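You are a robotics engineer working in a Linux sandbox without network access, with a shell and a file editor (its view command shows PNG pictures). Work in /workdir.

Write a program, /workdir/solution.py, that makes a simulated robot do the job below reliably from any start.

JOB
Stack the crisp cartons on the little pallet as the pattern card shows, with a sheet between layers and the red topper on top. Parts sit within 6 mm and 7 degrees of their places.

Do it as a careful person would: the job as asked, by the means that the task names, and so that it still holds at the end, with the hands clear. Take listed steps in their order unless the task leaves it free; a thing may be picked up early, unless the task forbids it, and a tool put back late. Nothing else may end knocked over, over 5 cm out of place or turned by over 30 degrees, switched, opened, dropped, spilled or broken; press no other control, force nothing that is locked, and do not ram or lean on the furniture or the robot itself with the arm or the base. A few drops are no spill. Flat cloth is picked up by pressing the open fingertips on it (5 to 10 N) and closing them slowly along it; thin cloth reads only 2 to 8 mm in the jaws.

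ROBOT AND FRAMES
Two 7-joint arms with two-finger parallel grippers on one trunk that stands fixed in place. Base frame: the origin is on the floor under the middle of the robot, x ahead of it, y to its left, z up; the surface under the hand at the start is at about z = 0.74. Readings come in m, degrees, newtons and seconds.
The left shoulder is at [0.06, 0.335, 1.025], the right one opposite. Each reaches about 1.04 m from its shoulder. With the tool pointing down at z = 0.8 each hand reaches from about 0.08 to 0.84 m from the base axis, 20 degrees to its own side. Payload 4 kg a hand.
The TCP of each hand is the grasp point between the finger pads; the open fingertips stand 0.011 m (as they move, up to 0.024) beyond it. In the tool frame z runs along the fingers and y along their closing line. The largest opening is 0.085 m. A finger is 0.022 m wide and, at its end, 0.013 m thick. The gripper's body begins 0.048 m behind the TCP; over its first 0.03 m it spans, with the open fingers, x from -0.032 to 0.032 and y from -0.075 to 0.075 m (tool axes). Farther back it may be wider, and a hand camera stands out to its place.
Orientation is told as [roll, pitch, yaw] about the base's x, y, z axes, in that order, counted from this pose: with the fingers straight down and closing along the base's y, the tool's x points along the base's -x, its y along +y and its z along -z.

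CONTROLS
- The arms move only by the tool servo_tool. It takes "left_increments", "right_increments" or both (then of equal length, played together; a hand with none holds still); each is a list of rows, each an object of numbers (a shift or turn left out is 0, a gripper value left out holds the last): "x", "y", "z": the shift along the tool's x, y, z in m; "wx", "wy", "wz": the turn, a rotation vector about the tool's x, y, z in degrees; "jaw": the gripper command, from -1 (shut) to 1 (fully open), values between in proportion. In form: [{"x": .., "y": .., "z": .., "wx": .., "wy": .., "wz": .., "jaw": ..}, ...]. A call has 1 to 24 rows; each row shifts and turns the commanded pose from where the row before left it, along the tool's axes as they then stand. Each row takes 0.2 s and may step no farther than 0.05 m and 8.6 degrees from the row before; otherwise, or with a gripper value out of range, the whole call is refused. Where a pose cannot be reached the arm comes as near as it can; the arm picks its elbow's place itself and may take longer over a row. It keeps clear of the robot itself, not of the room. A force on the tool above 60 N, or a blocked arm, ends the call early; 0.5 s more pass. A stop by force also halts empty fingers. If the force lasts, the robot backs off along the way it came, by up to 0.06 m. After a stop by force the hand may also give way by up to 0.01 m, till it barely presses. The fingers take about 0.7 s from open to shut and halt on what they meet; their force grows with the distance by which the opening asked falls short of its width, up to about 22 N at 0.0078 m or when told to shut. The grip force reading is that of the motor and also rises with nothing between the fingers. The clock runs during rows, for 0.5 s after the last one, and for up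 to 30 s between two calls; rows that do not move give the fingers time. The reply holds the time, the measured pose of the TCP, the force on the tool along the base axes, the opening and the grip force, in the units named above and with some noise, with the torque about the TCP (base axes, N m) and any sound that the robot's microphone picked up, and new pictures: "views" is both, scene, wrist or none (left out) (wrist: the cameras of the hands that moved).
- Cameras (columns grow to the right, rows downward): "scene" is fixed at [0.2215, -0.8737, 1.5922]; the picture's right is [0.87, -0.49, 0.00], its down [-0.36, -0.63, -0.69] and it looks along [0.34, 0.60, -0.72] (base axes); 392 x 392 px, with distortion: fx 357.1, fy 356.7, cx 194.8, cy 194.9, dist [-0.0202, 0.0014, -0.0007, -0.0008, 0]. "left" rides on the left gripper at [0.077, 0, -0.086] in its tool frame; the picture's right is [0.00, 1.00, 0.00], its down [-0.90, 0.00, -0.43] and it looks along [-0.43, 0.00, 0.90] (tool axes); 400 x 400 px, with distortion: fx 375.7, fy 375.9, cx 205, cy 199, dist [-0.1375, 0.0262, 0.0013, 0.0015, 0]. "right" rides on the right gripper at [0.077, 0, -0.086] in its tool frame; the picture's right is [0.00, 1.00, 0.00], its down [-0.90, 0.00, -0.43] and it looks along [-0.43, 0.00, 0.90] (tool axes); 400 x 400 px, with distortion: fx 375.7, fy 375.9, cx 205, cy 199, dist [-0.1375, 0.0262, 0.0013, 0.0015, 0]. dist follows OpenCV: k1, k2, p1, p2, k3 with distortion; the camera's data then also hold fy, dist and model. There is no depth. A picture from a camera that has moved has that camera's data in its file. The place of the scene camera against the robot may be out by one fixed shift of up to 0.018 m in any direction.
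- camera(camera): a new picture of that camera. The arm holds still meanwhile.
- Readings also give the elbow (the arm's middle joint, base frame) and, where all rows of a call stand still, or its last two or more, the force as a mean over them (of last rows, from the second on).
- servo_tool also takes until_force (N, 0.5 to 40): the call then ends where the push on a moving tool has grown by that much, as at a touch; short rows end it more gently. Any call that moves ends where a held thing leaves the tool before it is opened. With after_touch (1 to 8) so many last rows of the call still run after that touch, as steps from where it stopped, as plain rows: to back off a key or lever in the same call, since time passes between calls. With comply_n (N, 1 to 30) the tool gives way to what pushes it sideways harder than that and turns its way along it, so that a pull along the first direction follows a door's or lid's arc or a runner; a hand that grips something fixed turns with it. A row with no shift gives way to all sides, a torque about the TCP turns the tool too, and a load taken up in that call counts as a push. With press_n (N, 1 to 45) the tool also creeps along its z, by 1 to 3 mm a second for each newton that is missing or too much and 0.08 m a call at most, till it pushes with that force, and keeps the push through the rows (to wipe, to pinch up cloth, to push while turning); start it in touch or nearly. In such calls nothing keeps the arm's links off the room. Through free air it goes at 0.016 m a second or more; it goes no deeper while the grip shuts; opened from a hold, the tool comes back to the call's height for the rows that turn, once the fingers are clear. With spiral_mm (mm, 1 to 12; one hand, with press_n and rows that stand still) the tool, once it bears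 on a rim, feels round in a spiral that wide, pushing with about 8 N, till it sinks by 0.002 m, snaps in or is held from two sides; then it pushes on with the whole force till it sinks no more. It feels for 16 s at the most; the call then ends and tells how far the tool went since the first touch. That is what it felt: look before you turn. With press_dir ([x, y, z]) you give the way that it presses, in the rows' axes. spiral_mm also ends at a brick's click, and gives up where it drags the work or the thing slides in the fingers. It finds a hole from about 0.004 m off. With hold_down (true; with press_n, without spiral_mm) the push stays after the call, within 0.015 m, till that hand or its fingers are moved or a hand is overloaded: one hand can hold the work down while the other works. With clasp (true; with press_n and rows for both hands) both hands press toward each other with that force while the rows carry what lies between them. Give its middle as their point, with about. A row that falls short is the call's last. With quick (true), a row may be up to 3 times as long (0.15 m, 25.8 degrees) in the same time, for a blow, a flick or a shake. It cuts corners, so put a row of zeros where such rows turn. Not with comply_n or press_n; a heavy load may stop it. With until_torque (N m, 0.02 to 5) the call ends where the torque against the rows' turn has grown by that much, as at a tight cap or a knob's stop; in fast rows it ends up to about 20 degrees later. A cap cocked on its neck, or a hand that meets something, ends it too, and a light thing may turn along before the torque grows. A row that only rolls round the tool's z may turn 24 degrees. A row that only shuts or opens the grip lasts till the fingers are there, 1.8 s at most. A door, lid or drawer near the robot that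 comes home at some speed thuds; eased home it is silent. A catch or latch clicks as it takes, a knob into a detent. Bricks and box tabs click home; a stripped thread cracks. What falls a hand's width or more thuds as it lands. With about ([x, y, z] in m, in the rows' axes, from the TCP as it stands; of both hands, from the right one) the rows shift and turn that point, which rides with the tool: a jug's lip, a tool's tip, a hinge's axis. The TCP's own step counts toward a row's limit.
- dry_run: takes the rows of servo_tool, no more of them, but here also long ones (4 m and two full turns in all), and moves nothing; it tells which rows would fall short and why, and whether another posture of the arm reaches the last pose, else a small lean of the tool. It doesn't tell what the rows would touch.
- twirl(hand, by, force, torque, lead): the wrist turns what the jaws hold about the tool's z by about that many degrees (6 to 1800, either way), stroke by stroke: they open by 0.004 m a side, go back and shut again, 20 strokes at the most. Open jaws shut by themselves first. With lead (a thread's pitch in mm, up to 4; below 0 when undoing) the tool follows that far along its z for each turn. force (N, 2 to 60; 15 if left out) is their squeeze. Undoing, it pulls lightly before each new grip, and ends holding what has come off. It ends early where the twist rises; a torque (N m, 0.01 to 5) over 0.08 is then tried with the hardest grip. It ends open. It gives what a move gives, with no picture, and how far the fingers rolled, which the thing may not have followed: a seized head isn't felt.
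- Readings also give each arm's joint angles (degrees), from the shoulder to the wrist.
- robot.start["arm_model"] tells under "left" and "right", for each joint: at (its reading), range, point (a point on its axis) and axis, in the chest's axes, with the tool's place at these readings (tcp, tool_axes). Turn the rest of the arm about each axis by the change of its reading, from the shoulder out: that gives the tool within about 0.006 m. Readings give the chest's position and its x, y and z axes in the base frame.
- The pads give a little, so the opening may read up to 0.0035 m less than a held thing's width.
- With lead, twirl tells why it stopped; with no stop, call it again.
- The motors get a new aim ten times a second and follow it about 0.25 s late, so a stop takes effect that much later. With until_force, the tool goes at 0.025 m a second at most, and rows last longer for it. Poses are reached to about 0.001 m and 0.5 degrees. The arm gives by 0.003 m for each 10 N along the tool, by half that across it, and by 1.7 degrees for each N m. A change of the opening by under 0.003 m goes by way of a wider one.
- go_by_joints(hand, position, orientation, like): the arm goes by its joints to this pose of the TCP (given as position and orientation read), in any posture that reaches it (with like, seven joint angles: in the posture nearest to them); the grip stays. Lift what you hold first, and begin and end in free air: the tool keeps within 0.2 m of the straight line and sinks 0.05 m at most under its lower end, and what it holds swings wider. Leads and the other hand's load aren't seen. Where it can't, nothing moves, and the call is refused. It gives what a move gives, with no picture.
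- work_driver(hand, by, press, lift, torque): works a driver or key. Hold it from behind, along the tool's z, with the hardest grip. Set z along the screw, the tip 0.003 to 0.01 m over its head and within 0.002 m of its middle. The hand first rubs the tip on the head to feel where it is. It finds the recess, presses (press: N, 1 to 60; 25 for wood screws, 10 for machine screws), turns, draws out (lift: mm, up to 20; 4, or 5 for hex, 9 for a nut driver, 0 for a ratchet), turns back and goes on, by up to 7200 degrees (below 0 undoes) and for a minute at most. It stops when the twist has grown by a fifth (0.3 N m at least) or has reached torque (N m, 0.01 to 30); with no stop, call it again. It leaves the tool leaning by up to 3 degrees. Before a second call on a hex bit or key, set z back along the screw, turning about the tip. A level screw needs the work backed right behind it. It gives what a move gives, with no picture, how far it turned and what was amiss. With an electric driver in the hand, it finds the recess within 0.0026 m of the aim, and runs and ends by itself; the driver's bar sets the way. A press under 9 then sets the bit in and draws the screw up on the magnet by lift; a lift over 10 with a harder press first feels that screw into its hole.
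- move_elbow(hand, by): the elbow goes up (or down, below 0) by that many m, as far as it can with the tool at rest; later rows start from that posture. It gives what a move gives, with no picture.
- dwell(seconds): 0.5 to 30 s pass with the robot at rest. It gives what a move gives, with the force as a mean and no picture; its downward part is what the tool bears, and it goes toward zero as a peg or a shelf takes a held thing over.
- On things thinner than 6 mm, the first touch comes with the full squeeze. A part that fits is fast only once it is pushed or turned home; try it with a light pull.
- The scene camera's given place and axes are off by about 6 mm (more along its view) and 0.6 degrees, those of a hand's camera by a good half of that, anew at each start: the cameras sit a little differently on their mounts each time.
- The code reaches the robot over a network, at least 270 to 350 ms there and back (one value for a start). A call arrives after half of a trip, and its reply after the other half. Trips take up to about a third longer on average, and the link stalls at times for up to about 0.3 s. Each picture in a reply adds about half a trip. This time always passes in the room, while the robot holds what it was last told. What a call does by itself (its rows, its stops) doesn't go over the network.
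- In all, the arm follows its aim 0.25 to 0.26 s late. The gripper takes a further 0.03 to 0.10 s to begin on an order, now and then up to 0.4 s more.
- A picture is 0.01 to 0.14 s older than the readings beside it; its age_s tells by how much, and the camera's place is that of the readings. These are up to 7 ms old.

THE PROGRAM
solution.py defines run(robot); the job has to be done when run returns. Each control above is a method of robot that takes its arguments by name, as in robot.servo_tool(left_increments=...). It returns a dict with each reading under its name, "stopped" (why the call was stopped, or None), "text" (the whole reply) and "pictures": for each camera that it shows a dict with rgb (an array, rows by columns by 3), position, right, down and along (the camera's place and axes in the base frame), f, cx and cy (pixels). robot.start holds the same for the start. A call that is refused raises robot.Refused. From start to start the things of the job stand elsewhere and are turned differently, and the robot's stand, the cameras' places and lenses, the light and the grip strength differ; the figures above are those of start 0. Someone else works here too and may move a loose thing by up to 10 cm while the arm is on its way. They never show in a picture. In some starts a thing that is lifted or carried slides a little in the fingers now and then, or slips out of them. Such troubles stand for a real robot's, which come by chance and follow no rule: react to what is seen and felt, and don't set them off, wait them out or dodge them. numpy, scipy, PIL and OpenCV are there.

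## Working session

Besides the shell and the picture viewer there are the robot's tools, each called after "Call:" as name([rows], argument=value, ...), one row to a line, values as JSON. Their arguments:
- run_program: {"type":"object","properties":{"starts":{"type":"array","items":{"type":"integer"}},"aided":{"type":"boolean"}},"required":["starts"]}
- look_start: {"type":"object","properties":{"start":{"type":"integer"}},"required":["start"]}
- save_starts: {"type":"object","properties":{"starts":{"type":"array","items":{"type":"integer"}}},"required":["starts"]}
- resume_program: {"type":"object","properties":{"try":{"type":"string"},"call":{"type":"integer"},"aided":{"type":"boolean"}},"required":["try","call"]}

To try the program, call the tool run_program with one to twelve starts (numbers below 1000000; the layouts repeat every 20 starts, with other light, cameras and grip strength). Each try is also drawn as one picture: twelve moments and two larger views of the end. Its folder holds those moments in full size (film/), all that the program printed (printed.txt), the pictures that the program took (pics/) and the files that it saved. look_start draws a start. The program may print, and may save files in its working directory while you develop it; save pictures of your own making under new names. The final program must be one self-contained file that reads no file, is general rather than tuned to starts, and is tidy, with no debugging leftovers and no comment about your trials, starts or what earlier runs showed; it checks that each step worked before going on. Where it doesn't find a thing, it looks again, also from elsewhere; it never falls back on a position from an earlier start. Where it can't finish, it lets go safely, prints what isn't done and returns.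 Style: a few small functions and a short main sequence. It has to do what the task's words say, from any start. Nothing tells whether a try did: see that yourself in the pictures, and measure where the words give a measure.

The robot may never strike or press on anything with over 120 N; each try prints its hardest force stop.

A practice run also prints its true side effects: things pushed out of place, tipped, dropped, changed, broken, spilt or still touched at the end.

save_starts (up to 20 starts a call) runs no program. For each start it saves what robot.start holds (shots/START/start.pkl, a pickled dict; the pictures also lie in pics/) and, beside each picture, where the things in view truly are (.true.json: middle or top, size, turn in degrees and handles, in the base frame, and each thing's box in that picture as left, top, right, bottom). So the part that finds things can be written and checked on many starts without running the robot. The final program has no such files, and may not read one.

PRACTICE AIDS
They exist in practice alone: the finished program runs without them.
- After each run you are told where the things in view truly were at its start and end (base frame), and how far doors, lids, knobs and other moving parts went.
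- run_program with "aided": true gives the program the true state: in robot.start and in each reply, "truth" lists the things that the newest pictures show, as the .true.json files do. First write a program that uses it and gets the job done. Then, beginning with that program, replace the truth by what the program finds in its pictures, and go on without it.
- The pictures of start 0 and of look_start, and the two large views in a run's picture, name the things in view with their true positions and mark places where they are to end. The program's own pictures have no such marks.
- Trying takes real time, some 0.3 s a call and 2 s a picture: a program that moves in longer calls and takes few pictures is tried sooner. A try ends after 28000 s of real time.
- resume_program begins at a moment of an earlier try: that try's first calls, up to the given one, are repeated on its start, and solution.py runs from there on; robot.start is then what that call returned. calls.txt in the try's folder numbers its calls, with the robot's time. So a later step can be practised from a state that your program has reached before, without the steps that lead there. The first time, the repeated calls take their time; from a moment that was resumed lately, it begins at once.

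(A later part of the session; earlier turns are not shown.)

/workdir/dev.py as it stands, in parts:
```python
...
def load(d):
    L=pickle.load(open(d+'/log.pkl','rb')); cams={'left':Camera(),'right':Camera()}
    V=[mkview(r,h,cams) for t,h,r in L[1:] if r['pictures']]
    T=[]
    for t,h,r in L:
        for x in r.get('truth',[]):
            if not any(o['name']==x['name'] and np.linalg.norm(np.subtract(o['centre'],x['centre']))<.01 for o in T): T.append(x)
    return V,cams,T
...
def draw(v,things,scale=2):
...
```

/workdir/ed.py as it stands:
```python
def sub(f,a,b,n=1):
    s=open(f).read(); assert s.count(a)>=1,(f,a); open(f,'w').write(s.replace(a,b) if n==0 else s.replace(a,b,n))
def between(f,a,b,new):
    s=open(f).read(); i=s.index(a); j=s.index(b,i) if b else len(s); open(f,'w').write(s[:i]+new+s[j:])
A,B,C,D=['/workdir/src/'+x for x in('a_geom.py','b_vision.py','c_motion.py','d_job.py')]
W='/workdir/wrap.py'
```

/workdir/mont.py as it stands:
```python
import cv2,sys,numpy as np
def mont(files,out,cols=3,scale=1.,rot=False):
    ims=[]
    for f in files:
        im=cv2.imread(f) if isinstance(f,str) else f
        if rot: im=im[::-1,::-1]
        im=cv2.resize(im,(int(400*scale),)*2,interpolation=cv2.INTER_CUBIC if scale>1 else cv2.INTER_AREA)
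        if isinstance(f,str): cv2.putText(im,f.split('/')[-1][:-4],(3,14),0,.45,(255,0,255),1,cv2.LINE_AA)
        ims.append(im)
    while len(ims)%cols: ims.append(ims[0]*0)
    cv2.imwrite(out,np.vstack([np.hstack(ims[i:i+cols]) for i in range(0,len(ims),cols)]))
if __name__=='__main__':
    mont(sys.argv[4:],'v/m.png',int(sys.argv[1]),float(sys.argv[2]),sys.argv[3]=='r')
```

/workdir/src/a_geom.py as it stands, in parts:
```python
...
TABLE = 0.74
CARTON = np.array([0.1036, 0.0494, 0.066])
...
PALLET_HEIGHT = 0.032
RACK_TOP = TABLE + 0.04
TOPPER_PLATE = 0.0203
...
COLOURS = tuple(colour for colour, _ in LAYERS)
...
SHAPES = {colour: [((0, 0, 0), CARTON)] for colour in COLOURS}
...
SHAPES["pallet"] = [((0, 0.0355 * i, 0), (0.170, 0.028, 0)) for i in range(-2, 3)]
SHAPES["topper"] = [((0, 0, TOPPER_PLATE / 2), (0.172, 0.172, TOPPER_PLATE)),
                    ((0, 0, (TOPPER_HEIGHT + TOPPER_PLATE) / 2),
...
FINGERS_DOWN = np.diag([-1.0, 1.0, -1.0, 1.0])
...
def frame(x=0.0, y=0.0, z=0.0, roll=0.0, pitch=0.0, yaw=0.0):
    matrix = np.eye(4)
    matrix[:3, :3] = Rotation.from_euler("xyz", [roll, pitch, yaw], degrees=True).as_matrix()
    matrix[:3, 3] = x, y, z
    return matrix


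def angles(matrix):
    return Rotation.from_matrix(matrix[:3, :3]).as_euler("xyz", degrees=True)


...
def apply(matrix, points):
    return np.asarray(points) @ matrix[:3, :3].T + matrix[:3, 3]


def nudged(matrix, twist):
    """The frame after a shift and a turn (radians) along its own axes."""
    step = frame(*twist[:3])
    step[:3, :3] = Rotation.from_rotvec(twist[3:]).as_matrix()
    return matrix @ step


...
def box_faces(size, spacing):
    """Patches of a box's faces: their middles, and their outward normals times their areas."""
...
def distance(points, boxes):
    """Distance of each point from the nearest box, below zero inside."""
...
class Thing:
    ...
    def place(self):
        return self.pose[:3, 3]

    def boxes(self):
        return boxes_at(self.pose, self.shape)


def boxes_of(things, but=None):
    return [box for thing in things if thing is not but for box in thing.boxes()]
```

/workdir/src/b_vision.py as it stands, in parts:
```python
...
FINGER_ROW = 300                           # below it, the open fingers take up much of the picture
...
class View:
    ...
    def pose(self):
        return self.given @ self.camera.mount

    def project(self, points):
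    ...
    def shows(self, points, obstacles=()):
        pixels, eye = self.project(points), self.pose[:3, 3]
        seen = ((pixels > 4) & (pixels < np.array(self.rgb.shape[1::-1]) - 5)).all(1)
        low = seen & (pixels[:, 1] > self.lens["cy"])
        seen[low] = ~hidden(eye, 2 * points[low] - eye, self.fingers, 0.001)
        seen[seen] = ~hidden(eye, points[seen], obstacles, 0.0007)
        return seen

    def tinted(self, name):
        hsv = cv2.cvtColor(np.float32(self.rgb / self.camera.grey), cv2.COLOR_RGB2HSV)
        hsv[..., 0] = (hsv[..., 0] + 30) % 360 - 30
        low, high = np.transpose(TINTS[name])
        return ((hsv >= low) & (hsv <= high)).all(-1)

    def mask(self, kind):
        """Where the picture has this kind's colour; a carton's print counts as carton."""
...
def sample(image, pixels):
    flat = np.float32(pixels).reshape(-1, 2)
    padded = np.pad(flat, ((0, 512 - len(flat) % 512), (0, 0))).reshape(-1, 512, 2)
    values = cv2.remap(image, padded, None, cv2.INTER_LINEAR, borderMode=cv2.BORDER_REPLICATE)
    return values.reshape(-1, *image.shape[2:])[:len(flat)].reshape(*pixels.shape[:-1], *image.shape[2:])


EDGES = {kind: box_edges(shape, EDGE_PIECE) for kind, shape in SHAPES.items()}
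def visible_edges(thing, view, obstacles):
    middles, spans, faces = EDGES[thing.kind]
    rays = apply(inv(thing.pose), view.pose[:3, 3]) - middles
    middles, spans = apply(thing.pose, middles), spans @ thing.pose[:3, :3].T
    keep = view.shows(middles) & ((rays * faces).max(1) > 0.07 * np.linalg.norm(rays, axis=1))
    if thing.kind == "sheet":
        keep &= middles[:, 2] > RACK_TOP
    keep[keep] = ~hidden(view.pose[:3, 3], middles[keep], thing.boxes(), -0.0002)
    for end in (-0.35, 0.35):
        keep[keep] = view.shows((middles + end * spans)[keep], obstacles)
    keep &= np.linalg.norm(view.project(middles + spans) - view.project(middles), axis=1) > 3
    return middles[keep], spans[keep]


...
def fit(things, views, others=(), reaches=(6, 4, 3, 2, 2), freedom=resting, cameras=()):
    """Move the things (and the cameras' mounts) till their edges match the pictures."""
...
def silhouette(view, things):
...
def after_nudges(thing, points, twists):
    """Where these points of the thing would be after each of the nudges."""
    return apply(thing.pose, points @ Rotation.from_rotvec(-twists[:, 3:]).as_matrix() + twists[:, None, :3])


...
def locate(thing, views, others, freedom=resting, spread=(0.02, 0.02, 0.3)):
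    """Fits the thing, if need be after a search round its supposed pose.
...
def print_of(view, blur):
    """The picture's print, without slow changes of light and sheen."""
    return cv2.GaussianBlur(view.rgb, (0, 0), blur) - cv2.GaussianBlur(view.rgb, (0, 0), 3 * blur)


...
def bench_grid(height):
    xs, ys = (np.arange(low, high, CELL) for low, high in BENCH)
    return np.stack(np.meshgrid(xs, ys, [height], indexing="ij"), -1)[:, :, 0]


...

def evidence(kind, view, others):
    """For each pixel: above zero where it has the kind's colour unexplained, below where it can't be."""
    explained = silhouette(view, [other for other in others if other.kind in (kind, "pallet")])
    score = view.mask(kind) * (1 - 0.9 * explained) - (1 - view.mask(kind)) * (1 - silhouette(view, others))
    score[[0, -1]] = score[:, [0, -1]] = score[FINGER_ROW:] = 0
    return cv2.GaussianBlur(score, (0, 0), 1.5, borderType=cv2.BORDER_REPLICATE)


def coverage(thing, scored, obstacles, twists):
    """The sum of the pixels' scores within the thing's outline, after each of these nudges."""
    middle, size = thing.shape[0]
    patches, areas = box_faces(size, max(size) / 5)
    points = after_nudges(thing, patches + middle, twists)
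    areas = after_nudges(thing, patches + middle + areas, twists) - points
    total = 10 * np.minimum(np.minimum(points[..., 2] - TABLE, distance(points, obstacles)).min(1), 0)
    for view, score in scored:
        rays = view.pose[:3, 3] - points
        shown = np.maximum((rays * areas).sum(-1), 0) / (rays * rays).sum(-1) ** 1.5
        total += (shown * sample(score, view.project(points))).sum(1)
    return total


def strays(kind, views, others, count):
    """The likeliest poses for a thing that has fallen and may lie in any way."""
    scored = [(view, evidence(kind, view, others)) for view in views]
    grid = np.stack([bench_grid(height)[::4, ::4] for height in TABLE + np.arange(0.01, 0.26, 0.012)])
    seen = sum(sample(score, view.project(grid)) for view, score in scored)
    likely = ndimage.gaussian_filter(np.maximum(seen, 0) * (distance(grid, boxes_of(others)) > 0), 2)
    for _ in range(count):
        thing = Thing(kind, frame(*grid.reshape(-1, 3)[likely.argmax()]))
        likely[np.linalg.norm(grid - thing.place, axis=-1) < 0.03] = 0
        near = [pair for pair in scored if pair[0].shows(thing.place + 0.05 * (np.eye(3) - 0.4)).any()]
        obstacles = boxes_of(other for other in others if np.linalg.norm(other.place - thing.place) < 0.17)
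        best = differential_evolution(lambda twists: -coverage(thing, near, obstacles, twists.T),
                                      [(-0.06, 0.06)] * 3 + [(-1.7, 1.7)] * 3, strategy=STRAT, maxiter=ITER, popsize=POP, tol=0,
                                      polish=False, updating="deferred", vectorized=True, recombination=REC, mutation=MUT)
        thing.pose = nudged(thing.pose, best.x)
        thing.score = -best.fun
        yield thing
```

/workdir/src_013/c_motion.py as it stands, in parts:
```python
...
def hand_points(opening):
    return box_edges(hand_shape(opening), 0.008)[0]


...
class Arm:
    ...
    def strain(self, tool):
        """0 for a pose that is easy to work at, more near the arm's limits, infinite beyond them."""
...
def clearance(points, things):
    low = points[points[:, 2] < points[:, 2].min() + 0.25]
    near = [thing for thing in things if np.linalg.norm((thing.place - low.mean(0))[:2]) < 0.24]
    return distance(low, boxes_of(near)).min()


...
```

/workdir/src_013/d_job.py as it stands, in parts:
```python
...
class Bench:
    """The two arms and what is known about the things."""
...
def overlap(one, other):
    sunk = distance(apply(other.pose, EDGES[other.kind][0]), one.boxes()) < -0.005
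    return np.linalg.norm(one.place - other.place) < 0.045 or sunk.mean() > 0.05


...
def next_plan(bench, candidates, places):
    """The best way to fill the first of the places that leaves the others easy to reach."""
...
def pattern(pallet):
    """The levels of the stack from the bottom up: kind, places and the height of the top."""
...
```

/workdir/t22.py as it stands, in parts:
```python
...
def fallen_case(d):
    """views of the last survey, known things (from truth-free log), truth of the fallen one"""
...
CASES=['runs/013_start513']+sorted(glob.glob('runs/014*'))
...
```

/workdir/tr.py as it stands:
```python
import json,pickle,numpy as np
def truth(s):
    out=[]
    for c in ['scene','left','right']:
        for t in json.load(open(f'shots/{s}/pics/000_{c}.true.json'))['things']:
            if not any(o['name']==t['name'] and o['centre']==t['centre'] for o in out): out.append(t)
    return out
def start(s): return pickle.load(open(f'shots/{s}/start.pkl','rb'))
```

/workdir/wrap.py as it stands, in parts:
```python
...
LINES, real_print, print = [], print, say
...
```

```bash
cd /workdir && cat > t25.py <<'EOF'
from dev import *
from tr import start
np.set_printoptions(precision=3,suppress=True,linewidth=200)
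class R: pass
r=R(); r.start=start(9); b=Bench(r)
b.built=[Thing('pallet',frame(.42,-.11,.772))]
P=list(pattern(frame(.42,-.11,.772)))
b.built+=[Thing('orange',p) for p in P[0][1]]+[Thing('sheet',P[1][1][0])]
b.level=.841
last=min(P[2][1],key=lambda p:np.linalg.norm(p[:2,3]-(.447,-.055)))
b.loose=[Thing('green',p) for p in P[2][1] if p is not last]
g=Thing('green',frame(.358,-.458,.773,yaw=-77))
b.loose+=[g,Thing('sheet',frame(.625,-.09,.825,roll=90,yaw=90)),Thing('topper',frame(.583,-.371,.74,yaw=19))]
b.loose+=[Thing('blue',frame(x,y,.773,yaw=a)) for x,y,a in((.423,.08,-89),(.318,-.29,-96),(.423,.22,-90),(.425,-.473,-85))]
print(last[:3,3],angles(last))
print(next_plan(b,[g],[last]))
bl=b.loose[-1]
for th in (g,bl):
  others=[o for o in b.things if o is not th]
  for shift, lean, yaw in itertools.product((0,-.014,.014), (0, -25, 25), (0, 180)):
    grip = frame(x=shift, z=.023, pitch=lean) @ frame(yaw=yaw) @ FINGERS_DOWN
    print(th.kind,shift,lean,yaw,[round(clearance(apply(th.pose @ grip, hand_points(o)), others),4) for o in (.057,.0545)],b.right.strain(th.pose@grip),[b.right.strain(goal@grip) for goal in (last,last@frame(yaw=180))])
print(distance(apply(g.pose,EDGES['green'][0]),bl.boxes()).min())
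EOF
python3 t25.py
```

```text
[ 0.447 -0.055  0.874] [  0.   0. 180.]
None
green 0 0 0 [np.float64(-0.0019), np.float64(-0.0007)] 0.3085693918764019 [0.0, np.float64(0.683365717736338)]
green 0 0 180 [np.float64(-0.0019), np.float64(-0.0007)] 0.0 [np.float64(0.683365717736338), 0.0]
green 0 -25 0 [np.float64(-0.0027), np.float64(-0.0015)] 0.5357721687489783 [0.0, np.float64(0.45022008110569517)]
green 0 -25 180 [np.float64(-0.0027), np.float64(-0.0015)] 0.5357721687489783 [inf, 0.0]
green 0 25 0 [np.float64(-0.0022), np.float64(-0.0013)] 0.6086251403330232 [0.0, inf]
green 0 25 180 [np.float64(-0.0022), np.float64(-0.0013)] 0.0 [np.float64(0.45022008110569517), 0.0]
green -0.014 0 0 [np.float64(0.0001), np.float64(0.0013)] 0.2669919037758848 [0.0, np.float64(0.6632404674624849)]
green -0.014 0 180 [np.float64(0.0001), np.float64(0.0013)] 0.0 [inf, 0.0]
green -0.014 -25 0 [np.float64(-0.0007), np.float64(0.0005)] 0.5997663103440021 [0.0, np.float64(0.41827598327429255)]
green -0.014 -25 180 [np.float64(-0.0007), np.float64(0.0005)] 0.5997663103440021 [inf, 0.0]
green -0.014 25 0 [np.float64(-0.0007), np.float64(-0.0001)] 0.5831825884172633 [0.0, inf]
green -0.014 25 180 [np.float64(-0.0007), np.float64(-0.0001)] 0.0 [np.float64(0.4806113292611951), 0.0]
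green 0.014 0 0 [np.float64(-0.0038), np.float64(-0.0026)] 0.34810663906086975 [0.0, inf]
green 0.014 0 180 [np.float64(-0.0038), np.float64(-0.0026)] 0.0 [np.float64(0.6632404674624849), 0.0]
green 0.014 -25 0 [np.float64(-0.0046), np.float64(-0.0034)] 0.45433207014527743 [0.0, np.float64(0.4806113292611951)]
green 0.014 -25 180 [np.float64(-0.0046), np.float64(-0.0034)] 0.45433207014527743 [inf, 0.0]
green 0.014 25 0 [np.float64(-0.0041), np.float64(-0.0028)] 0.6327704042132507 [0.0, inf]
green 0.014 25 180 [np.float64(-0.0041), np.float64(-0.0028)] 0.0 [np.float64(0.41827598327429255), 0.0]
blue 0 0 0 [np.float64(-0.0054), np.float64(-0.0042)] 0.11421425030088074 [0.0, np.float64(0.683365717736338)]
blue 0 0 180 [np.float64(-0.0054), np.float64(-0.0042)] 0.0 [np.float64(0.683365717736338), 0.0]
blue 0 -25 0 [np.float64(-0.0062), np.float64(-0.005)] 0.0 [0.0, np.float64(0.45022008110569517)]
blue 0 -25 180 [np.float64(-0.0062), np.float64(-0.005)] 0.0 [inf, 0.0]
blue 0 25 0 [np.float64(-0.0057), np.float64(-0.0044)] 0.4100332378313527 [0.0, inf]
blue 0 25 180 [np.float64(-0.0057), np.float64(-0.0044)] 0.0 [np.float64(0.45022008110569517), 0.0]
blue -0.014 0 0 [np.float64(-0.0035), np.float64(-0.0022)] 0.07659981685926709 [0.0, np.float64(0.6632404674624849)]
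blue -0.014 0 180 [np.float64(-0.0035), np.float64(-0.0022)] 0.0 [inf, 0.0]
blue -0.014 -25 0 [np.float64(-0.0043), np.float64(-0.0031)] 0.0 [0.0, np.float64(0.41827598327429255)]
blue -0.014 -25 180 [np.float64(-0.0043), np.float64(-0.0031)] 0.0 [inf, 0.0]
blue -0.014 25 0 [np.float64(-0.0037), np.float64(-0.0025)] 0.3831261153578191 [0.0, inf]
blue -0.014 25 180 [np.float64(-0.0037), np.float64(-0.0025)] 0.0 [np.float64(0.4806113292611951), 0.0]
blue 0.014 0 0 [np.float64(-0.0068), np.float64(-0.0056)] 0.15067650847338512 [0.0, inf]
blue 0.014 0 180 [np.float64(-0.0068), np.float64(-0.0056)] 0.0 [np.float64(0.6632404674624849), 0.0]
blue 0.014 -25 0 [np.float64(-0.0061), np.float64(-0.0054)] 0.0 [0.0, np.float64(0.4806113292611951)]
blue 0.014 -25 180 [np.float64(-0.0061), np.float64(-0.0054)] 0.0 [inf, 0.0]
blue 0.014 25 0 [np.float64(-0.0067), np.float64(-0.0055)] 0.43590287344983836 [0.0, inf]
blue 0.014 25 180 [np.float64(-0.0067), np.float64(-0.0055)] 0.0 [np.float64(0.41827598327429255), 0.0]
0.009068920703283925
```

```bash
cd /workdir && cat > t26.py <<'EOF'
from t22 import *
import dev
np.set_printoptions(precision=2,suppress=True,linewidth=200)
dev.STRAT,dev.ITER,dev.POP,dev.REC,dev.MUT=("best1bin",25,25,0.9,(0.3,0.9))
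def unfold(th,V,others):
    out=[]
    for axis,side in itertools.product(range(3),(-1,1)):
        a,b={0:(1,2),1:(0,2),2:(0,1)}[axis]
        U,W_=np.meshgrid(np.linspace(-.5,.5,int(CARTON[a]*1400))*CARTON[a],np.linspace(.5,-.5,int(CARTON[b]*1400))*CARTON[b])
        P=np.zeros(U.shape+(3,)); P[...,a]=U;P[...,b]=W_;P[...,axis]=side*CARTON[axis]/2
        Pw=apply(th.pose,P); n=th.pose[:3,axis]*side
        def q(v):
            r=v.pose[:3,3]-Pw.mean((0,1)); return (r@n)/np.linalg.norm(r)**3*v.shows(Pw[::8,::8].reshape(-1,3),boxes_of(others,but=th)).mean()
        v=max(V,key=q); im=np.zeros((100,150,3),np.uint8)
        if q(v)>.5: s=sample(v.rgb,v.project(Pw)); im[:s.shape[0],:s.shape[1]]=s[...,::-1]
        out.append(im)
    return np.hstack(out)
rows=[]
for d in CASES:
    kind,V,others,odd=fallen_case(d)
    if kind=='sheet' or '617' in d: continue
    best=None
    for th in strays(kind,V[:12],others,4):
        fit([th],V,others,(10,8,6,5),free); s=locate(th,V,others,free,(0.008,)*3+(0.1,)*3)
        if best is None or s>best[0]: best=(s,th)
    print(d,best[0],angles(best[1].pose),odd[-1]['tilt'])
    rows.append(unfold(best[1],V,others))
    o=[t for t in others if t.kind in COLOURS and t.place[2]<.78][-1]; locate(o,V,others); rows.append(unfold(o,V,others))
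cv2.imwrite('v/m.png',np.vstack(rows))
EOF
python3 t26.py; grep -h "held" runs/013*/full.txt | awk '{print $4}' | sort | uniq -c | tr '\n' ';'
```

```text
runs/014_start602 0.9373996789727127 [-90.11   1.72  91.66] 90
runs/014_start604 0.9480812641083521 [92.42 -0.49  7.14] 92
runs/014_start611 0.6518518518518519 [62.2   9.5  86.64] 40
runs/014_start613 0.9528301886792453 [ -0.03  -0.02 -59.99] 0
      4 0.0026;      2 0.0027;      5 0.0028;      8 0.0029;      3 0.003;      1 0.0031;      1 0.0033;      1 0.0138;      2 0.0139;      1 0.014;      5 0.0141;      4 0.0142;      1 0.0469;      2 0.0471;      1 0.0472;      2 0.0473;      1 0.0474;      5 0.0475;      4 0.0476;     10 0.0477;      4 0.0478;      3 0.0479;      5 0.048;      5 0.0482;      5 0.0483;      3 0.0484;      7 0.0485;     10 0.0486;     15 0.0487;     19 0.0488;     13 0.0489;      9 0.049;      6 0.0491;      9 0.0492;      2 0.0493;      1 0.0494;      1 0.0495;      1 right;
```

View /workdir/v/m.png

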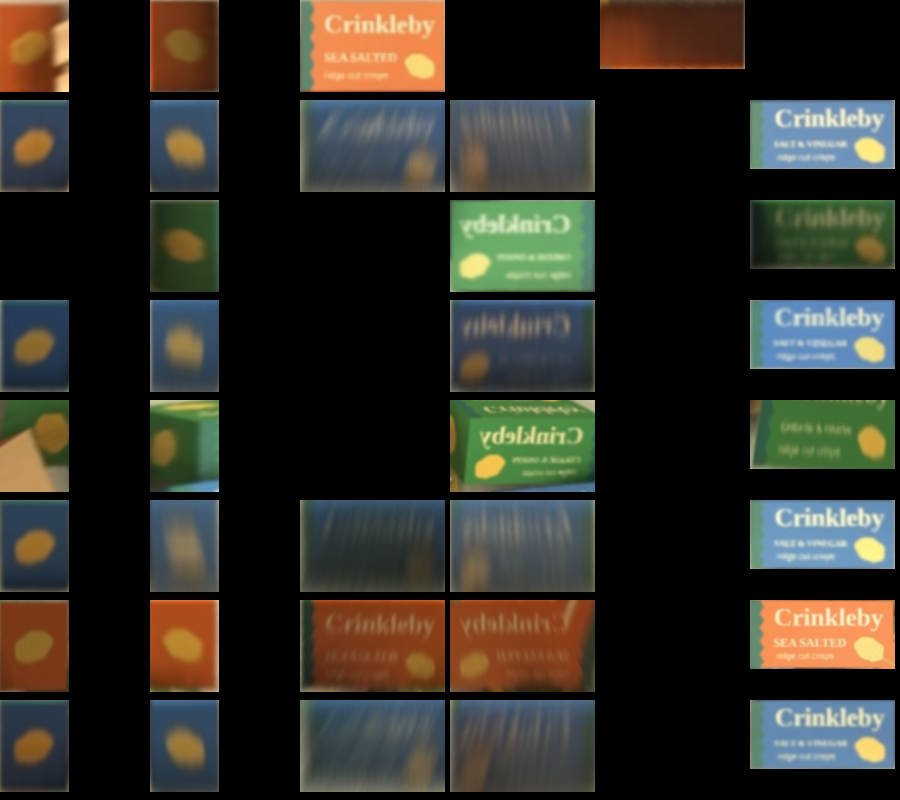

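```bash
cd /workdir && cat > e1.py <<'EOF'
from ed import *
sub(A,'''SHAPES["topper"] =''','''SHAPES["rail"] = [((0, side, 0), (0.20, 0.009, RACK_TOP - TABLE)) for side in (-0.008, 0.008)]
SHAPES["topper"] =''')
between(B,'''

def evidence(kind''',None,'''
def evidence(kind, view, others):
    """For each pixel: above zero where it has the kind's colour unexplained, below where it can't be."""
    explained = silhouette(view, [other for other in others if other.kind == kind])
    explained[:] = np.maximum(explained, 0.6 * silhouette(view, others))
    score = view.mask(kind) * (1 - 0.9 * explained) - (1 - view.mask(kind)) * (explained == 0)
    score[[0, -1]] = score[:, [0, -1]] = score[FINGER_ROW:] = 0
    return cv2.GaussianBlur(score, (0, 0), 1.5, borderType=cv2.BORDER_REPLICATE)


def apparent_sizes(view, points, areas):
    rays = view.pose[:3, 3] - points
    return np.maximum((rays * areas).sum(-1), 0) / (rays * rays).sum(-1) ** 1.5


def coverage(thing, scored, obstacles, twists):
    """The sum of the pixels' scores within the thing's outline, after each of these nudges."""
    middle, size = thing.shape[0]
    patches, areas = box_faces(size, max(size) / 5)
    points = after_nudges(thing, patches + middle, twists)
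    areas = after_nudges(thing, patches + middle + areas, twists) - points
    sunk = np.minimum(points[..., 2] - TABLE, distance(points, obstacles)).min(1)
    return 10 * np.minimum(sunk, 0) + sum(
        (apparent_sizes(view, points, areas) * sample(score, view.project(points))).sum(1)
        for view, score in scored)


def strays(kind, views, others, count):
    """The likeliest poses for a thing that has fallen and may lie in any way."""
    scored = [(view, evidence(kind, view, others)) for view in views]
    grid = np.stack([bench_grid(height)[::4, ::4] for height in TABLE + np.arange(0.01, 0.26, 0.012)])
    seen = sum(sample(score, view.project(grid)) for view, score in scored)
    likely = ndimage.gaussian_filter(np.maximum(seen, 0) * (distance(grid, boxes_of(others)) > 0), 2)
    for seed in range(count):
        thing = Thing(kind, frame(*grid.reshape(-1, 3)[likely.argmax()]))
        likely[np.linalg.norm(grid - thing.place, axis=-1) < 0.03] = 0
        near = [pair for pair in scored if pair[0].shows(thing.place + 0.05 * (np.eye(3) - 0.4)).any()]
        obstacles = boxes_of(other for other in others if np.linalg.norm(other.place - thing.place) < 0.17)
        best = differential_evolution(
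            lambda twists: -coverage(thing, near, obstacles, twists.T), [(-0.06, 0.06)] * 3 + [(-1.7, 1.7)] * 3,
            maxiter=30, popsize=25, recombination=0.9, mutation=(0.3, 0.9), tol=0, polish=False,
            seed=seed, updating="deferred", vectorized=True)
        for roll in (0, 90) if kind in COLOURS else (0,):
            find = Thing(kind, nudged(thing.pose, best.x) @ frame(roll=roll))
            fit([find], views, others, (10, 8, 6, 5), free)
            yield find, locate(find, views, others, free, (0.008,) * 3 + (0.1,) * 3)


def lettering(carton, views, others):
    """Above zero if the carton is lettered as it should be: on its top and high on its sides."""
    patches, areas = box_faces(CARTON, 0.003)
    total, points = 0, apply(carton.pose, patches)
    weights = np.sign(patches[:, 2]) * (np.abs(patches[:, 0]) < 0.02)
    for view in views:
        pale = sample(np.float32(~view.tinted(carton.kind)), view.project(points))
        sizes = apparent_sizes(view, points, areas @ carton.pose[:3, :3].T)
        total += ((pale - 0.12) * weights * sizes)[view.shows(points, boxes_of(others, but=carton))].sum()
    return total
''')
EOF
python3 e1.py; cat > t23.py <<'EOF'
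from t22 import *
np.set_printoptions(precision=1,suppress=True,linewidth=200)
res={}
for d in CASES:
    if sys.argv[1:] and d[-3:] not in sys.argv[1:]: continue
    kind,V,others,odd=fallen_case(d); V=V[:12]; t=odd[-1]; t0=time.time()
    p=[o for o in others if o.kind=='pallet'][0].place
    others+=[Thing('rail',frame(p[0]+a,p[1]+b,.76,yaw=90)) for a,b in((.145,-.02),(.205,.02))]
    out=[];best=None
    for th,s in strays(kind,V,others,4):
        e=np.linalg.norm(th.place-t['centre'])*1e3; ov=any(overlap(o,th) for o in others)
        out.append('%.2f/%.0f%s'%(s,e,'x'*ov))
        if not ov and (best is None or s>best[0]): best=(s,th)
    print(d[-3:],kind,t['tilt'],*out,'%.0fs'%(time.time()-t0),(angles(best[1].pose),'%.4f'%lettering(best[1],V,others)) if kind in COLOURS and best else '',flush=True)
    res[d]=(best,others)
if not sys.argv[1:]: pickle.dump({d:(b and (b[0],b[1].kind,b[1].pose),[(o.kind,o.pose) for o in os]) for d,(b,os) in res.items()},open('fallen.pkl','wb'))
EOF
python3 t23.py
```

```text
513 sheet 119 0.89/1 0.30/49 0.89/1 0.89/1 14s 
600 sheet 110 0.25/49x 0.83/2 0.63/58x 0.53/51x 15s 
601 sheet 20 0.97/2x 0.98/2x 0.49/19x 0.98/2x 10s 
602 orange 90 0.95/1 0.69/3 0.94/1 0.65/6 0.94/1 0.69/6 0.94/1 0.69/3 16s (array([ 90. ,  -1.7, -88.3]), '0.0047')
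603 sheet 137 0.48/28x 0.83/1x 0.82/1x 0.83/1x 14s 
604 green 92 0.95/1 0.67/5 0.95/1 0.57/1 0.95/1 0.69/2 0.95/1 0.72/3 18s (array([92.5, -0.5,  7.1]), '-0.0012')
609 sheet 141 0.56/29x 0.50/18 0.84/2x 0.60/23 16s 
610 sheet 117 0.59/57 0.56/48 0.52/15 0.45/26 15s 
611 green 40 0.54/11 0.53/12 0.89/1 0.61/3 0.54/3 0.54/8x 0.54/4 0.88/1 23s (array([ 35.5, -18.3, -95.2]), '0.0028')
613 orange 0 0.96/1 0.59/13 0.58/3 0.97/1 0.96/1 0.67/9 0.58/9 0.96/1 17s (array([ -0.2,   0. , -60. ]), '-0.0011')
614 sheet 117 0.46/49 0.44/40 0.59/51x 0.82/2 14s 
617 orange 128 0.56/36 0.69/35 0.32/50 0.31/51 0.68/36 0.67/28 0.35/48 0.33/45 16s (array([113.7, -17.6, -58. ]), '0.0026')
619 sheet 118 0.85/1 0.53/26 0.85/1 0.85/1 14s 
```

```bash
cd /workdir && cat > t27.py <<'EOF'
from t22 import *
np.set_printoptions(precision=1,suppress=True,linewidth=200)
ims=[]
for d in CASES:
    if d[-3:] not in ('601','603','609','610'): continue
    kind,V,others,odd=fallen_case(d); V=V[:12]; t=odd[-1]
    p=[o for o in others if o.kind=='pallet'][0].place
    others+=[Thing('rail',frame(p[0]+a,p[1]+b,.76,yaw=90)) for a,b in((.145,-.02),(.205,.02))]
    F=max(strays(kind,V,others,4),key=lambda x:x[1])[0]
    print(d,t['centre'],p,[(o.kind,o.place*1e3,np.linalg.norm(o.place-F.place),(distance(apply(F.pose,EDGES['sheet'][0]),o.boxes())<-.005).mean()) for o in others if overlap(o,F)])
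    vs=sorted(V,key=lambda v:np.linalg.norm(v.project(np.array(t['centre']))-(200,170)))[:2]
    for v in vs:
        im=draw(v,[F]+[o for o in others if o.kind=='rail'],1); ims.append(im)
        e=evidence(kind,v,others); ims.append(np.uint8(np.dstack([(e+1)*127]*3)))
mont(ims,'v/m.png',4,0.85)
EOF
python3 t27.py
```

```text
runs/014_start601 [0.607, -0.168, 0.773] [ 0.4 -0.2  0.8] [('rail', array([ 575., -140.,  760.]), np.float64(0.04402536047014187), np.float64(0.0))]
runs/014_start603 [0.558, -0.22, 0.801] [ 0.4 -0.2  0.8] [('rail', array([ 565., -230.,  760.]), np.float64(0.04199421769051022), np.float64(0.0))]
runs/014_start609 [0.554, -0.143, 0.797] [ 0.4 -0.1  0.8] [('rail', array([ 565., -130.,  760.]), np.float64(0.04221493037606529), np.float64(0.0))]
runs/014_start610 [0.513, -0.2, 0.816] [ 0.4 -0.2  0.8] []
```

View /workdir/v/m.png

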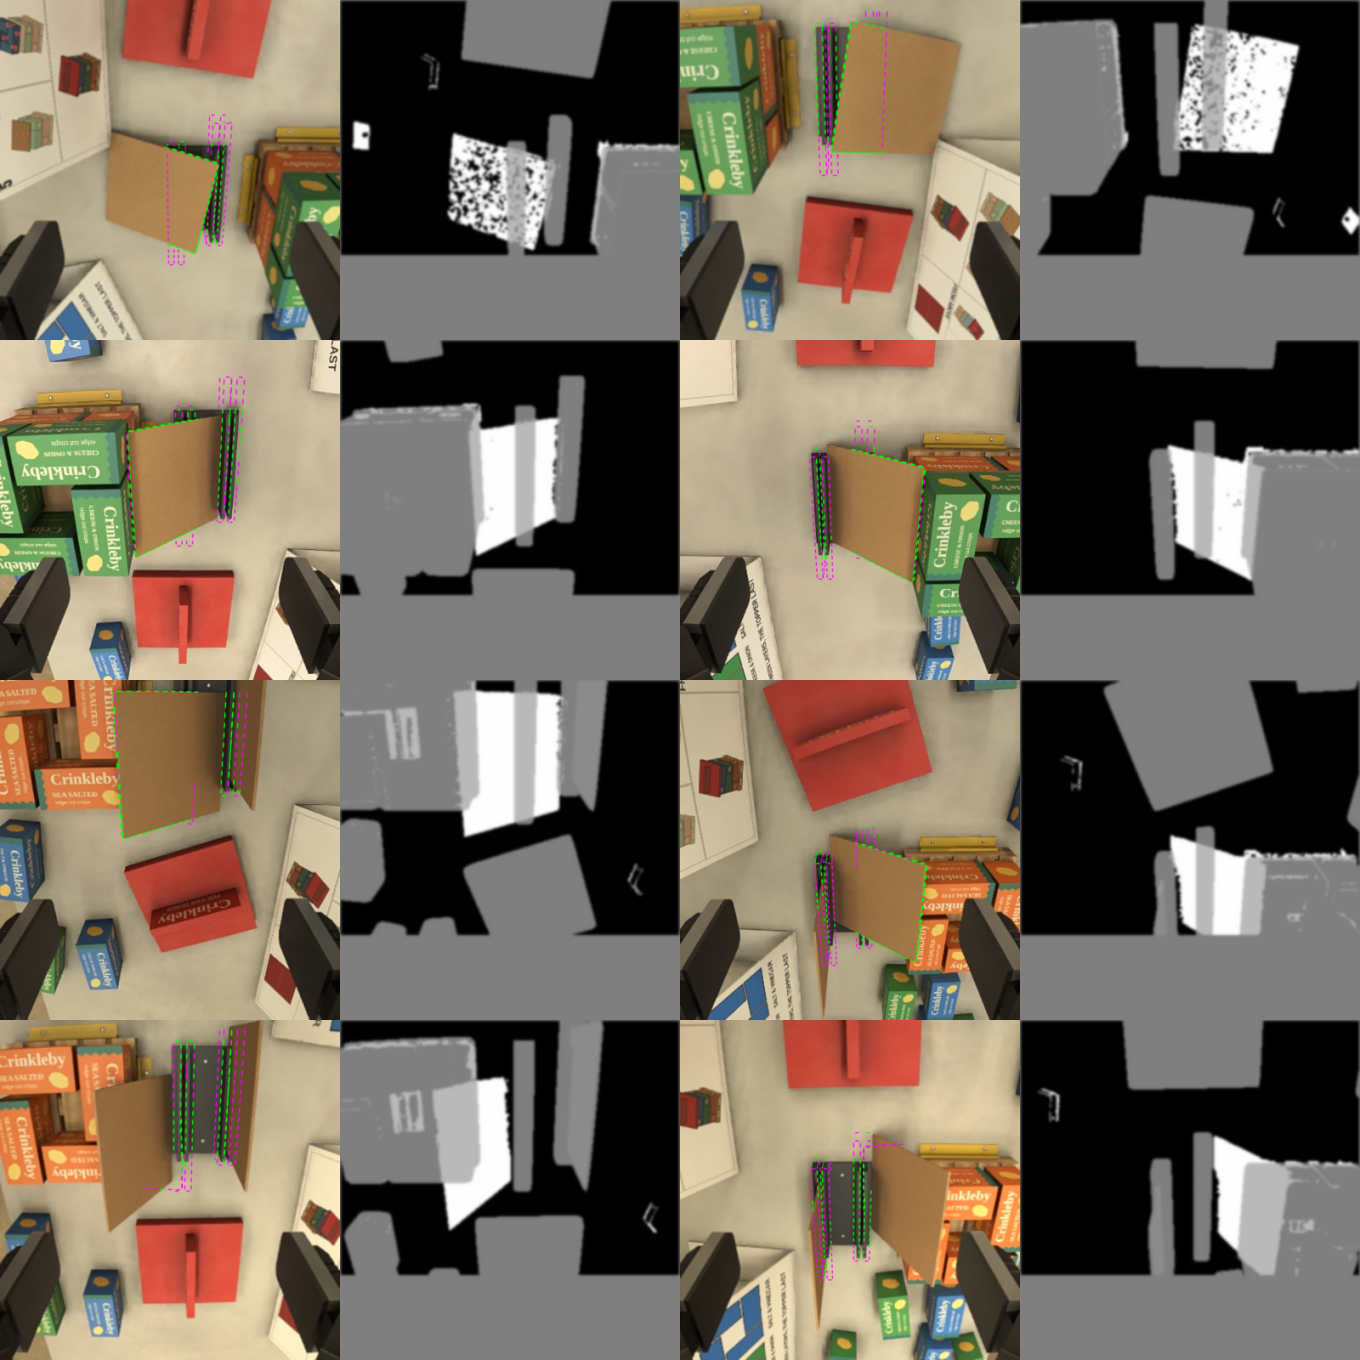

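```bash
cd /workdir && cat > e2.py <<'EOF'
from ed import *
sub(A,'''SHAPES["rail"] = [((0, side, 0), (0.20, 0.009, RACK_TOP - TABLE)) for side in (-0.008, 0.008)]''',
'''SHAPES["rack"] = [((0, y, RACK_HEIGHT / 2), (0.16, 0.006, RACK_HEIGHT)) for y in (-0.035, -0.025, 0.025, 0.035)]''')
sub(A,"RACK_TOP = TABLE + 0.04","RACK_HEIGHT = 0.04")
sub(B,"> RACK_TOP","> TABLE + RACK_HEIGHT")
sub(D,"other.place) < 0.045 or","other.place) < 0.03 or")
between(B,'def evidence(kind','def apparent_sizes','''def evidence(kind, view, others):
    """For each pixel: whether it speaks for a further thing of this kind, and how far one can see."""
    score = view.mask(kind) * (2 - 0.9 * silhouette(view, [other for other in others if other.kind == kind])) - 1
    score[[0, -1]] = score[:, [0, -1]] = score[FINGER_ROW:] = 0
    depths = [np.where(silhouette(view, [other]), np.linalg.norm(other.place - view.pose[:3, 3]), 2) for other in others]
    return cv2.GaussianBlur(score, (0, 0), 1.5, borderType=cv2.BORDER_REPLICATE), np.float32(np.min(depths, 0))


''')
between(B,'    sunk = np.minimum(points','def strays','''    total = 10 * np.minimum(np.minimum(points[..., 2] - TABLE, distance(points, obstacles)).min(1), 0)
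    for view, score, depth in scored:
        pixels = view.project(points)
        seen = np.linalg.norm(points - view.pose[:3, 3], axis=-1) < sample(depth, pixels)
        total += (apparent_sizes(view, points, areas) * sample(score, pixels) * seen).sum(1)
    return total


''')
sub(B,"(view, evidence(kind, view, others))","(view, *evidence(kind, view, others))")
sub(B,"for view, score in scored)","for view, score, _ in scored)")
sub(B,"[pair for pair in scored if pair[0]","[entry for entry in scored if entry[0]")
between(B,'    patches, areas = box_faces(CARTON, 0.003)',None,'''    patches, areas = box_faces(CARTON, 0.003)
    inner = (np.abs(patches) < (0.025, 0.018, 0.026)) | (areas * (0, 1, 1) != 0)
    patches, areas = patches[inner.all(1)], areas[inner.all(1)]
    total, points = 0, apply(carton.pose, patches)
    for view in views:
        printed, bright = (np.linalg.norm(sample(image, view.project(points)), axis=1) for image in (print_of(view, 1), view.rgb))
        votes = (printed / (bright + 20) - 0.015) * np.sign(patches[:, 2]) * apparent_sizes(view, points, areas @ carton.pose[:3, :3].T)
        total += votes[view.shows(points, boxes_of(others, but=carton))].sum()
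    return total
''')
EOF
python3 e2.py; sed -i "s/^    others+=\[Thing('rail'.*/    others+=[Thing('rack',frame(p[0]+.175,p[1],.74,yaw=90))]/; s/'%.4f'%lettering(best\[1\],V,others)/'%.2f'%(1e3*lettering(best[1],V,others))/" t23.py; python3 t23.py
```

```text
513 sheet 119 0.89/1 0.89/1 0.89/1 0.90/1 13s 
600 sheet 110 0.66/75 0.84/2 0.82/2 0.00/78 16s 
601 sheet 20 0.98/2 0.98/2 0.98/2 0.98/2 9s 
602 orange 90 0.69/4 0.95/1 0.94/1 0.79/11 0.95/1 0.80/11 0.94/1 0.80/11 19s (array([ 90. ,  -1.7, -88.3]), '-1.61')
603 sheet 137 0.82/1 0.82/1 0.81/1 0.82/1 13s 
604 green 92 0.94/1 0.68/1 0.95/1 0.72/3 0.95/1 0.67/8 0.95/1 0.70/2 16s (array([92.5, -0.5,  7.1]), '0.41')
609 sheet 141 0.83/2 0.60/11 0.58/27 0.83/2 12s 
610 sheet 117 0.00/61 0.81/1 0.82/1 0.81/1 15s 
611 green 40 0.89/1 0.62/3 0.89/1 0.61/8 0.90/1 0.65/4 0.58/9 0.60/6x 20s (array([144.5,  18.4,  84.8]), '-2.73')
613 orange 0 0.68/8 0.97/1 0.96/1 0.74/11 0.96/1 0.54/2 0.56/3 0.96/1 17s (array([ -0.2,   0. , -60. ]), '1.95')
614 sheet 117 0.82/2 0.56/49 0.83/2 0.82/2 14s 
617 orange 128 0.34/61 0.32/48 0.33/67 0.36/52 0.36/55 0.34/48 0.36/48 0.35/55 16s (array([-48.1,  30. ,  29.1]), '0.30')
619 sheet 118 0.85/1 0.85/1 0.85/1 0.00/64 13s 
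```

```bash
cd /workdir && cat > t28.py <<'EOF'
from t22 import *
np.set_printoptions(precision=2,suppress=True,linewidth=200)
FP=pickle.load(open('fallen.pkl','rb'))
def strips(c,V,others):
    out=[]
    xs=np.linspace(-.025,.025,40); ws=np.linspace(-.005,.005,5)
    for name,axis,side in (('y-',1,-1),('y+',1,1),('z',2,0)):
        r=[]
        for up in (1,-1):
            if axis==1: P=np.array([(x,side*CARTON[1]/2,up*.0155+w) for x in xs for w in ws]); n=np.array([0,side,0])
            else: P=np.array([(x,3*w,up*CARTON[2]/2) for x in xs for w in ws]); n=np.array([0,0,up])
            Pw=apply(c.pose,P); m=[];W=[]
            for v in V:
                w=apparent_sizes(v,Pw,c.pose[:3,:3]@n).mean()*v.shows(Pw,boxes_of(others,but=c)).all()
                if w>0:
                    s=np.log(sample(v.rgb,v.project(Pw))+10); m.append(np.linalg.norm(np.diff(s.reshape(40,5,3)[::2],axis=0),axis=-1).mean()); W.append(w)
            r+=[np.average(m,weights=np.array(W)**2) if W else np.nan, max(W,default=0)]
        out.append('%s %.3f/%.3f (%.0f,%.0f)'%(name,r[0],r[2],r[1],r[3]))
    return '  '.join(out)
for d in CASES:
    kind,V,others,odd=fallen_case(d); V=V[:12]
    if kind in COLOURS and '617' not in d:
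        b=FP[d][0]; print(d[-3:],'FALLEN',strips(Thing(kind,b[2]),V,others))
    for o in [t for t in others if t.kind in COLOURS and t.place[2]<.78][::3]:
        locate(o,V,others); print(d[-3:],o.kind,strips(o,V,others))
EOF
python3 t28.py
```

```text
513 blue y- 0.058/0.050 (0,0)  y+ 0.143/0.066 (2,1)  z 0.096/nan (6,0)
513 blue y- 0.128/0.063 (0,0)  y+ 0.124/0.060 (1,1)  z 0.126/nan (6,0)
600 blue y- 0.116/0.053 (1,1)  y+ 0.152/0.065 (1,1)  z 0.139/nan (6,0)
600 blue y- 0.053/0.036 (0,0)  y+ 0.111/0.038 (1,1)  z 0.100/nan (7,0)
601 blue y- nan/nan (0,0)  y+ 0.175/0.073 (2,2)  z 0.082/nan (6,0)
601 blue y- nan/nan (0,0)  y+ 0.149/0.065 (2,2)  z 0.086/nan (6,0)
602 FALLEN y- nan/nan (0,0)  y+ 0.255/0.065 (5,5)  z nan/0.031 (0,2)
602 orange y- nan/nan (0,0)  y+ 0.122/0.054 (1,1)  z 0.086/nan (6,0)
602 green y- nan/nan (0,0)  y+ 0.302/0.043 (2,0)  z 0.128/nan (6,0)
602 green y- 0.188/0.077 (2,1)  y+ nan/nan (0,0)  z 0.145/nan (4,0)
602 blue y- 0.108/0.066 (1,0)  y+ 0.312/0.077 (2,2)  z 0.136/nan (6,0)
603 blue y- nan/nan (0,0)  y+ 0.119/0.055 (2,1)  z 0.104/nan (7,0)
603 blue y- nan/nan (0,0)  y+ 0.182/0.068 (2,1)  z 0.126/nan (7,0)
604 FALLEN y- nan/nan (0,0)  y+ 0.196/0.066 (4,4)  z 0.100/nan (2,0)
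604 green y- nan/nan (0,0)  y+ 0.235/0.053 (2,2)  z 0.106/nan (4,0)
604 blue y- nan/nan (0,0)  y+ 0.247/0.167 (2,2)  z 0.080/nan (3,0)
609 green y- nan/nan (0,0)  y+ 0.213/0.057 (2,1)  z 0.104/nan (6,0)
609 green y- 0.213/0.092 (2,2)  y+ nan/nan (0,0)  z 0.127/nan (7,0)
609 blue y- nan/nan (0,0)  y+ 0.250/0.081 (2,2)  z 0.116/nan (6,0)
610 green y- nan/nan (0,0)  y+ 0.147/0.069 (2,2)  z 0.083/nan (4,0)
610 green y- nan/nan (0,0)  y+ 0.147/0.057 (2,2)  z 0.099/nan (6,0)
610 blue y- 0.023/0.032 (0,0)  y+ 0.161/0.066 (2,2)  z 0.090/nan (5,0)
611 FALLEN y- nan/nan (0,0)  y+ 0.090/0.300 (4,4)  z nan/0.215 (0,6)
611 green y- nan/nan (0,0)  y+ 0.331/0.077 (2,2)  z 0.121/nan (5,0)
611 blue y- 0.067/0.057 (1,1)  y+ 0.103/0.087 (1,1)  z 0.132/nan (7,0)
611 blue y- 0.086/0.033 (1,0)  y+ 0.124/0.052 (1,1)  z 0.101/nan (6,0)
613 FALLEN y- 0.247/0.088 (3,2)  y+ 0.273/0.076 (3,2)  z 0.167/nan (10,0)
613 orange y- 0.044/0.027 (0,0)  y+ 0.090/0.046 (1,1)  z 0.092/nan (6,0)
613 green y- 0.154/0.080 (1,1)  y+ nan/nan (0,0)  z 0.168/nan (7,0)
613 blue y- 0.112/0.075 (0,0)  y+ 0.165/0.160 (2,1)  z 0.155/nan (6,0)
613 blue y- 0.081/0.042 (0,0)  y+ 0.120/0.058 (1,1)  z 0.114/nan (6,0)
614 green y- nan/nan (0,0)  y+ 0.344/0.076 (2,2)  z 0.130/nan (4,0)
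614 green y- 0.136/0.069 (1,2)  y+ nan/0.035 (0,0)  z 0.185/nan (6,0)
614 blue y- nan/nan (0,0)  y+ 0.257/0.079 (2,2)  z 0.162/nan (5,0)
617 orange y- 0.058/0.057 (0,0)  y+ 0.135/0.056 (2,1)  z 0.083/nan (6,0)
617 green y- nan/nan (0,0)  y+ 0.233/0.070 (2,2)  z 0.091/nan (5,0)
617 blue y- nan/nan (0,0)  y+ 0.226/0.083 (2,2)  z 0.086/nan (3,0)
619 green y- nan/nan (0,0)  y+ 0.283/0.065 (2,2)  z 0.126/nan (5,0)
619 green y- 0.176/0.080 (2,1)  y+ nan/nan (0,0)  z 0.136/nan (6,0)
619 blue y- nan/nan (0,0)  y+ 0.264/0.075 (2,2)  z 0.140/nan (6,0)
```

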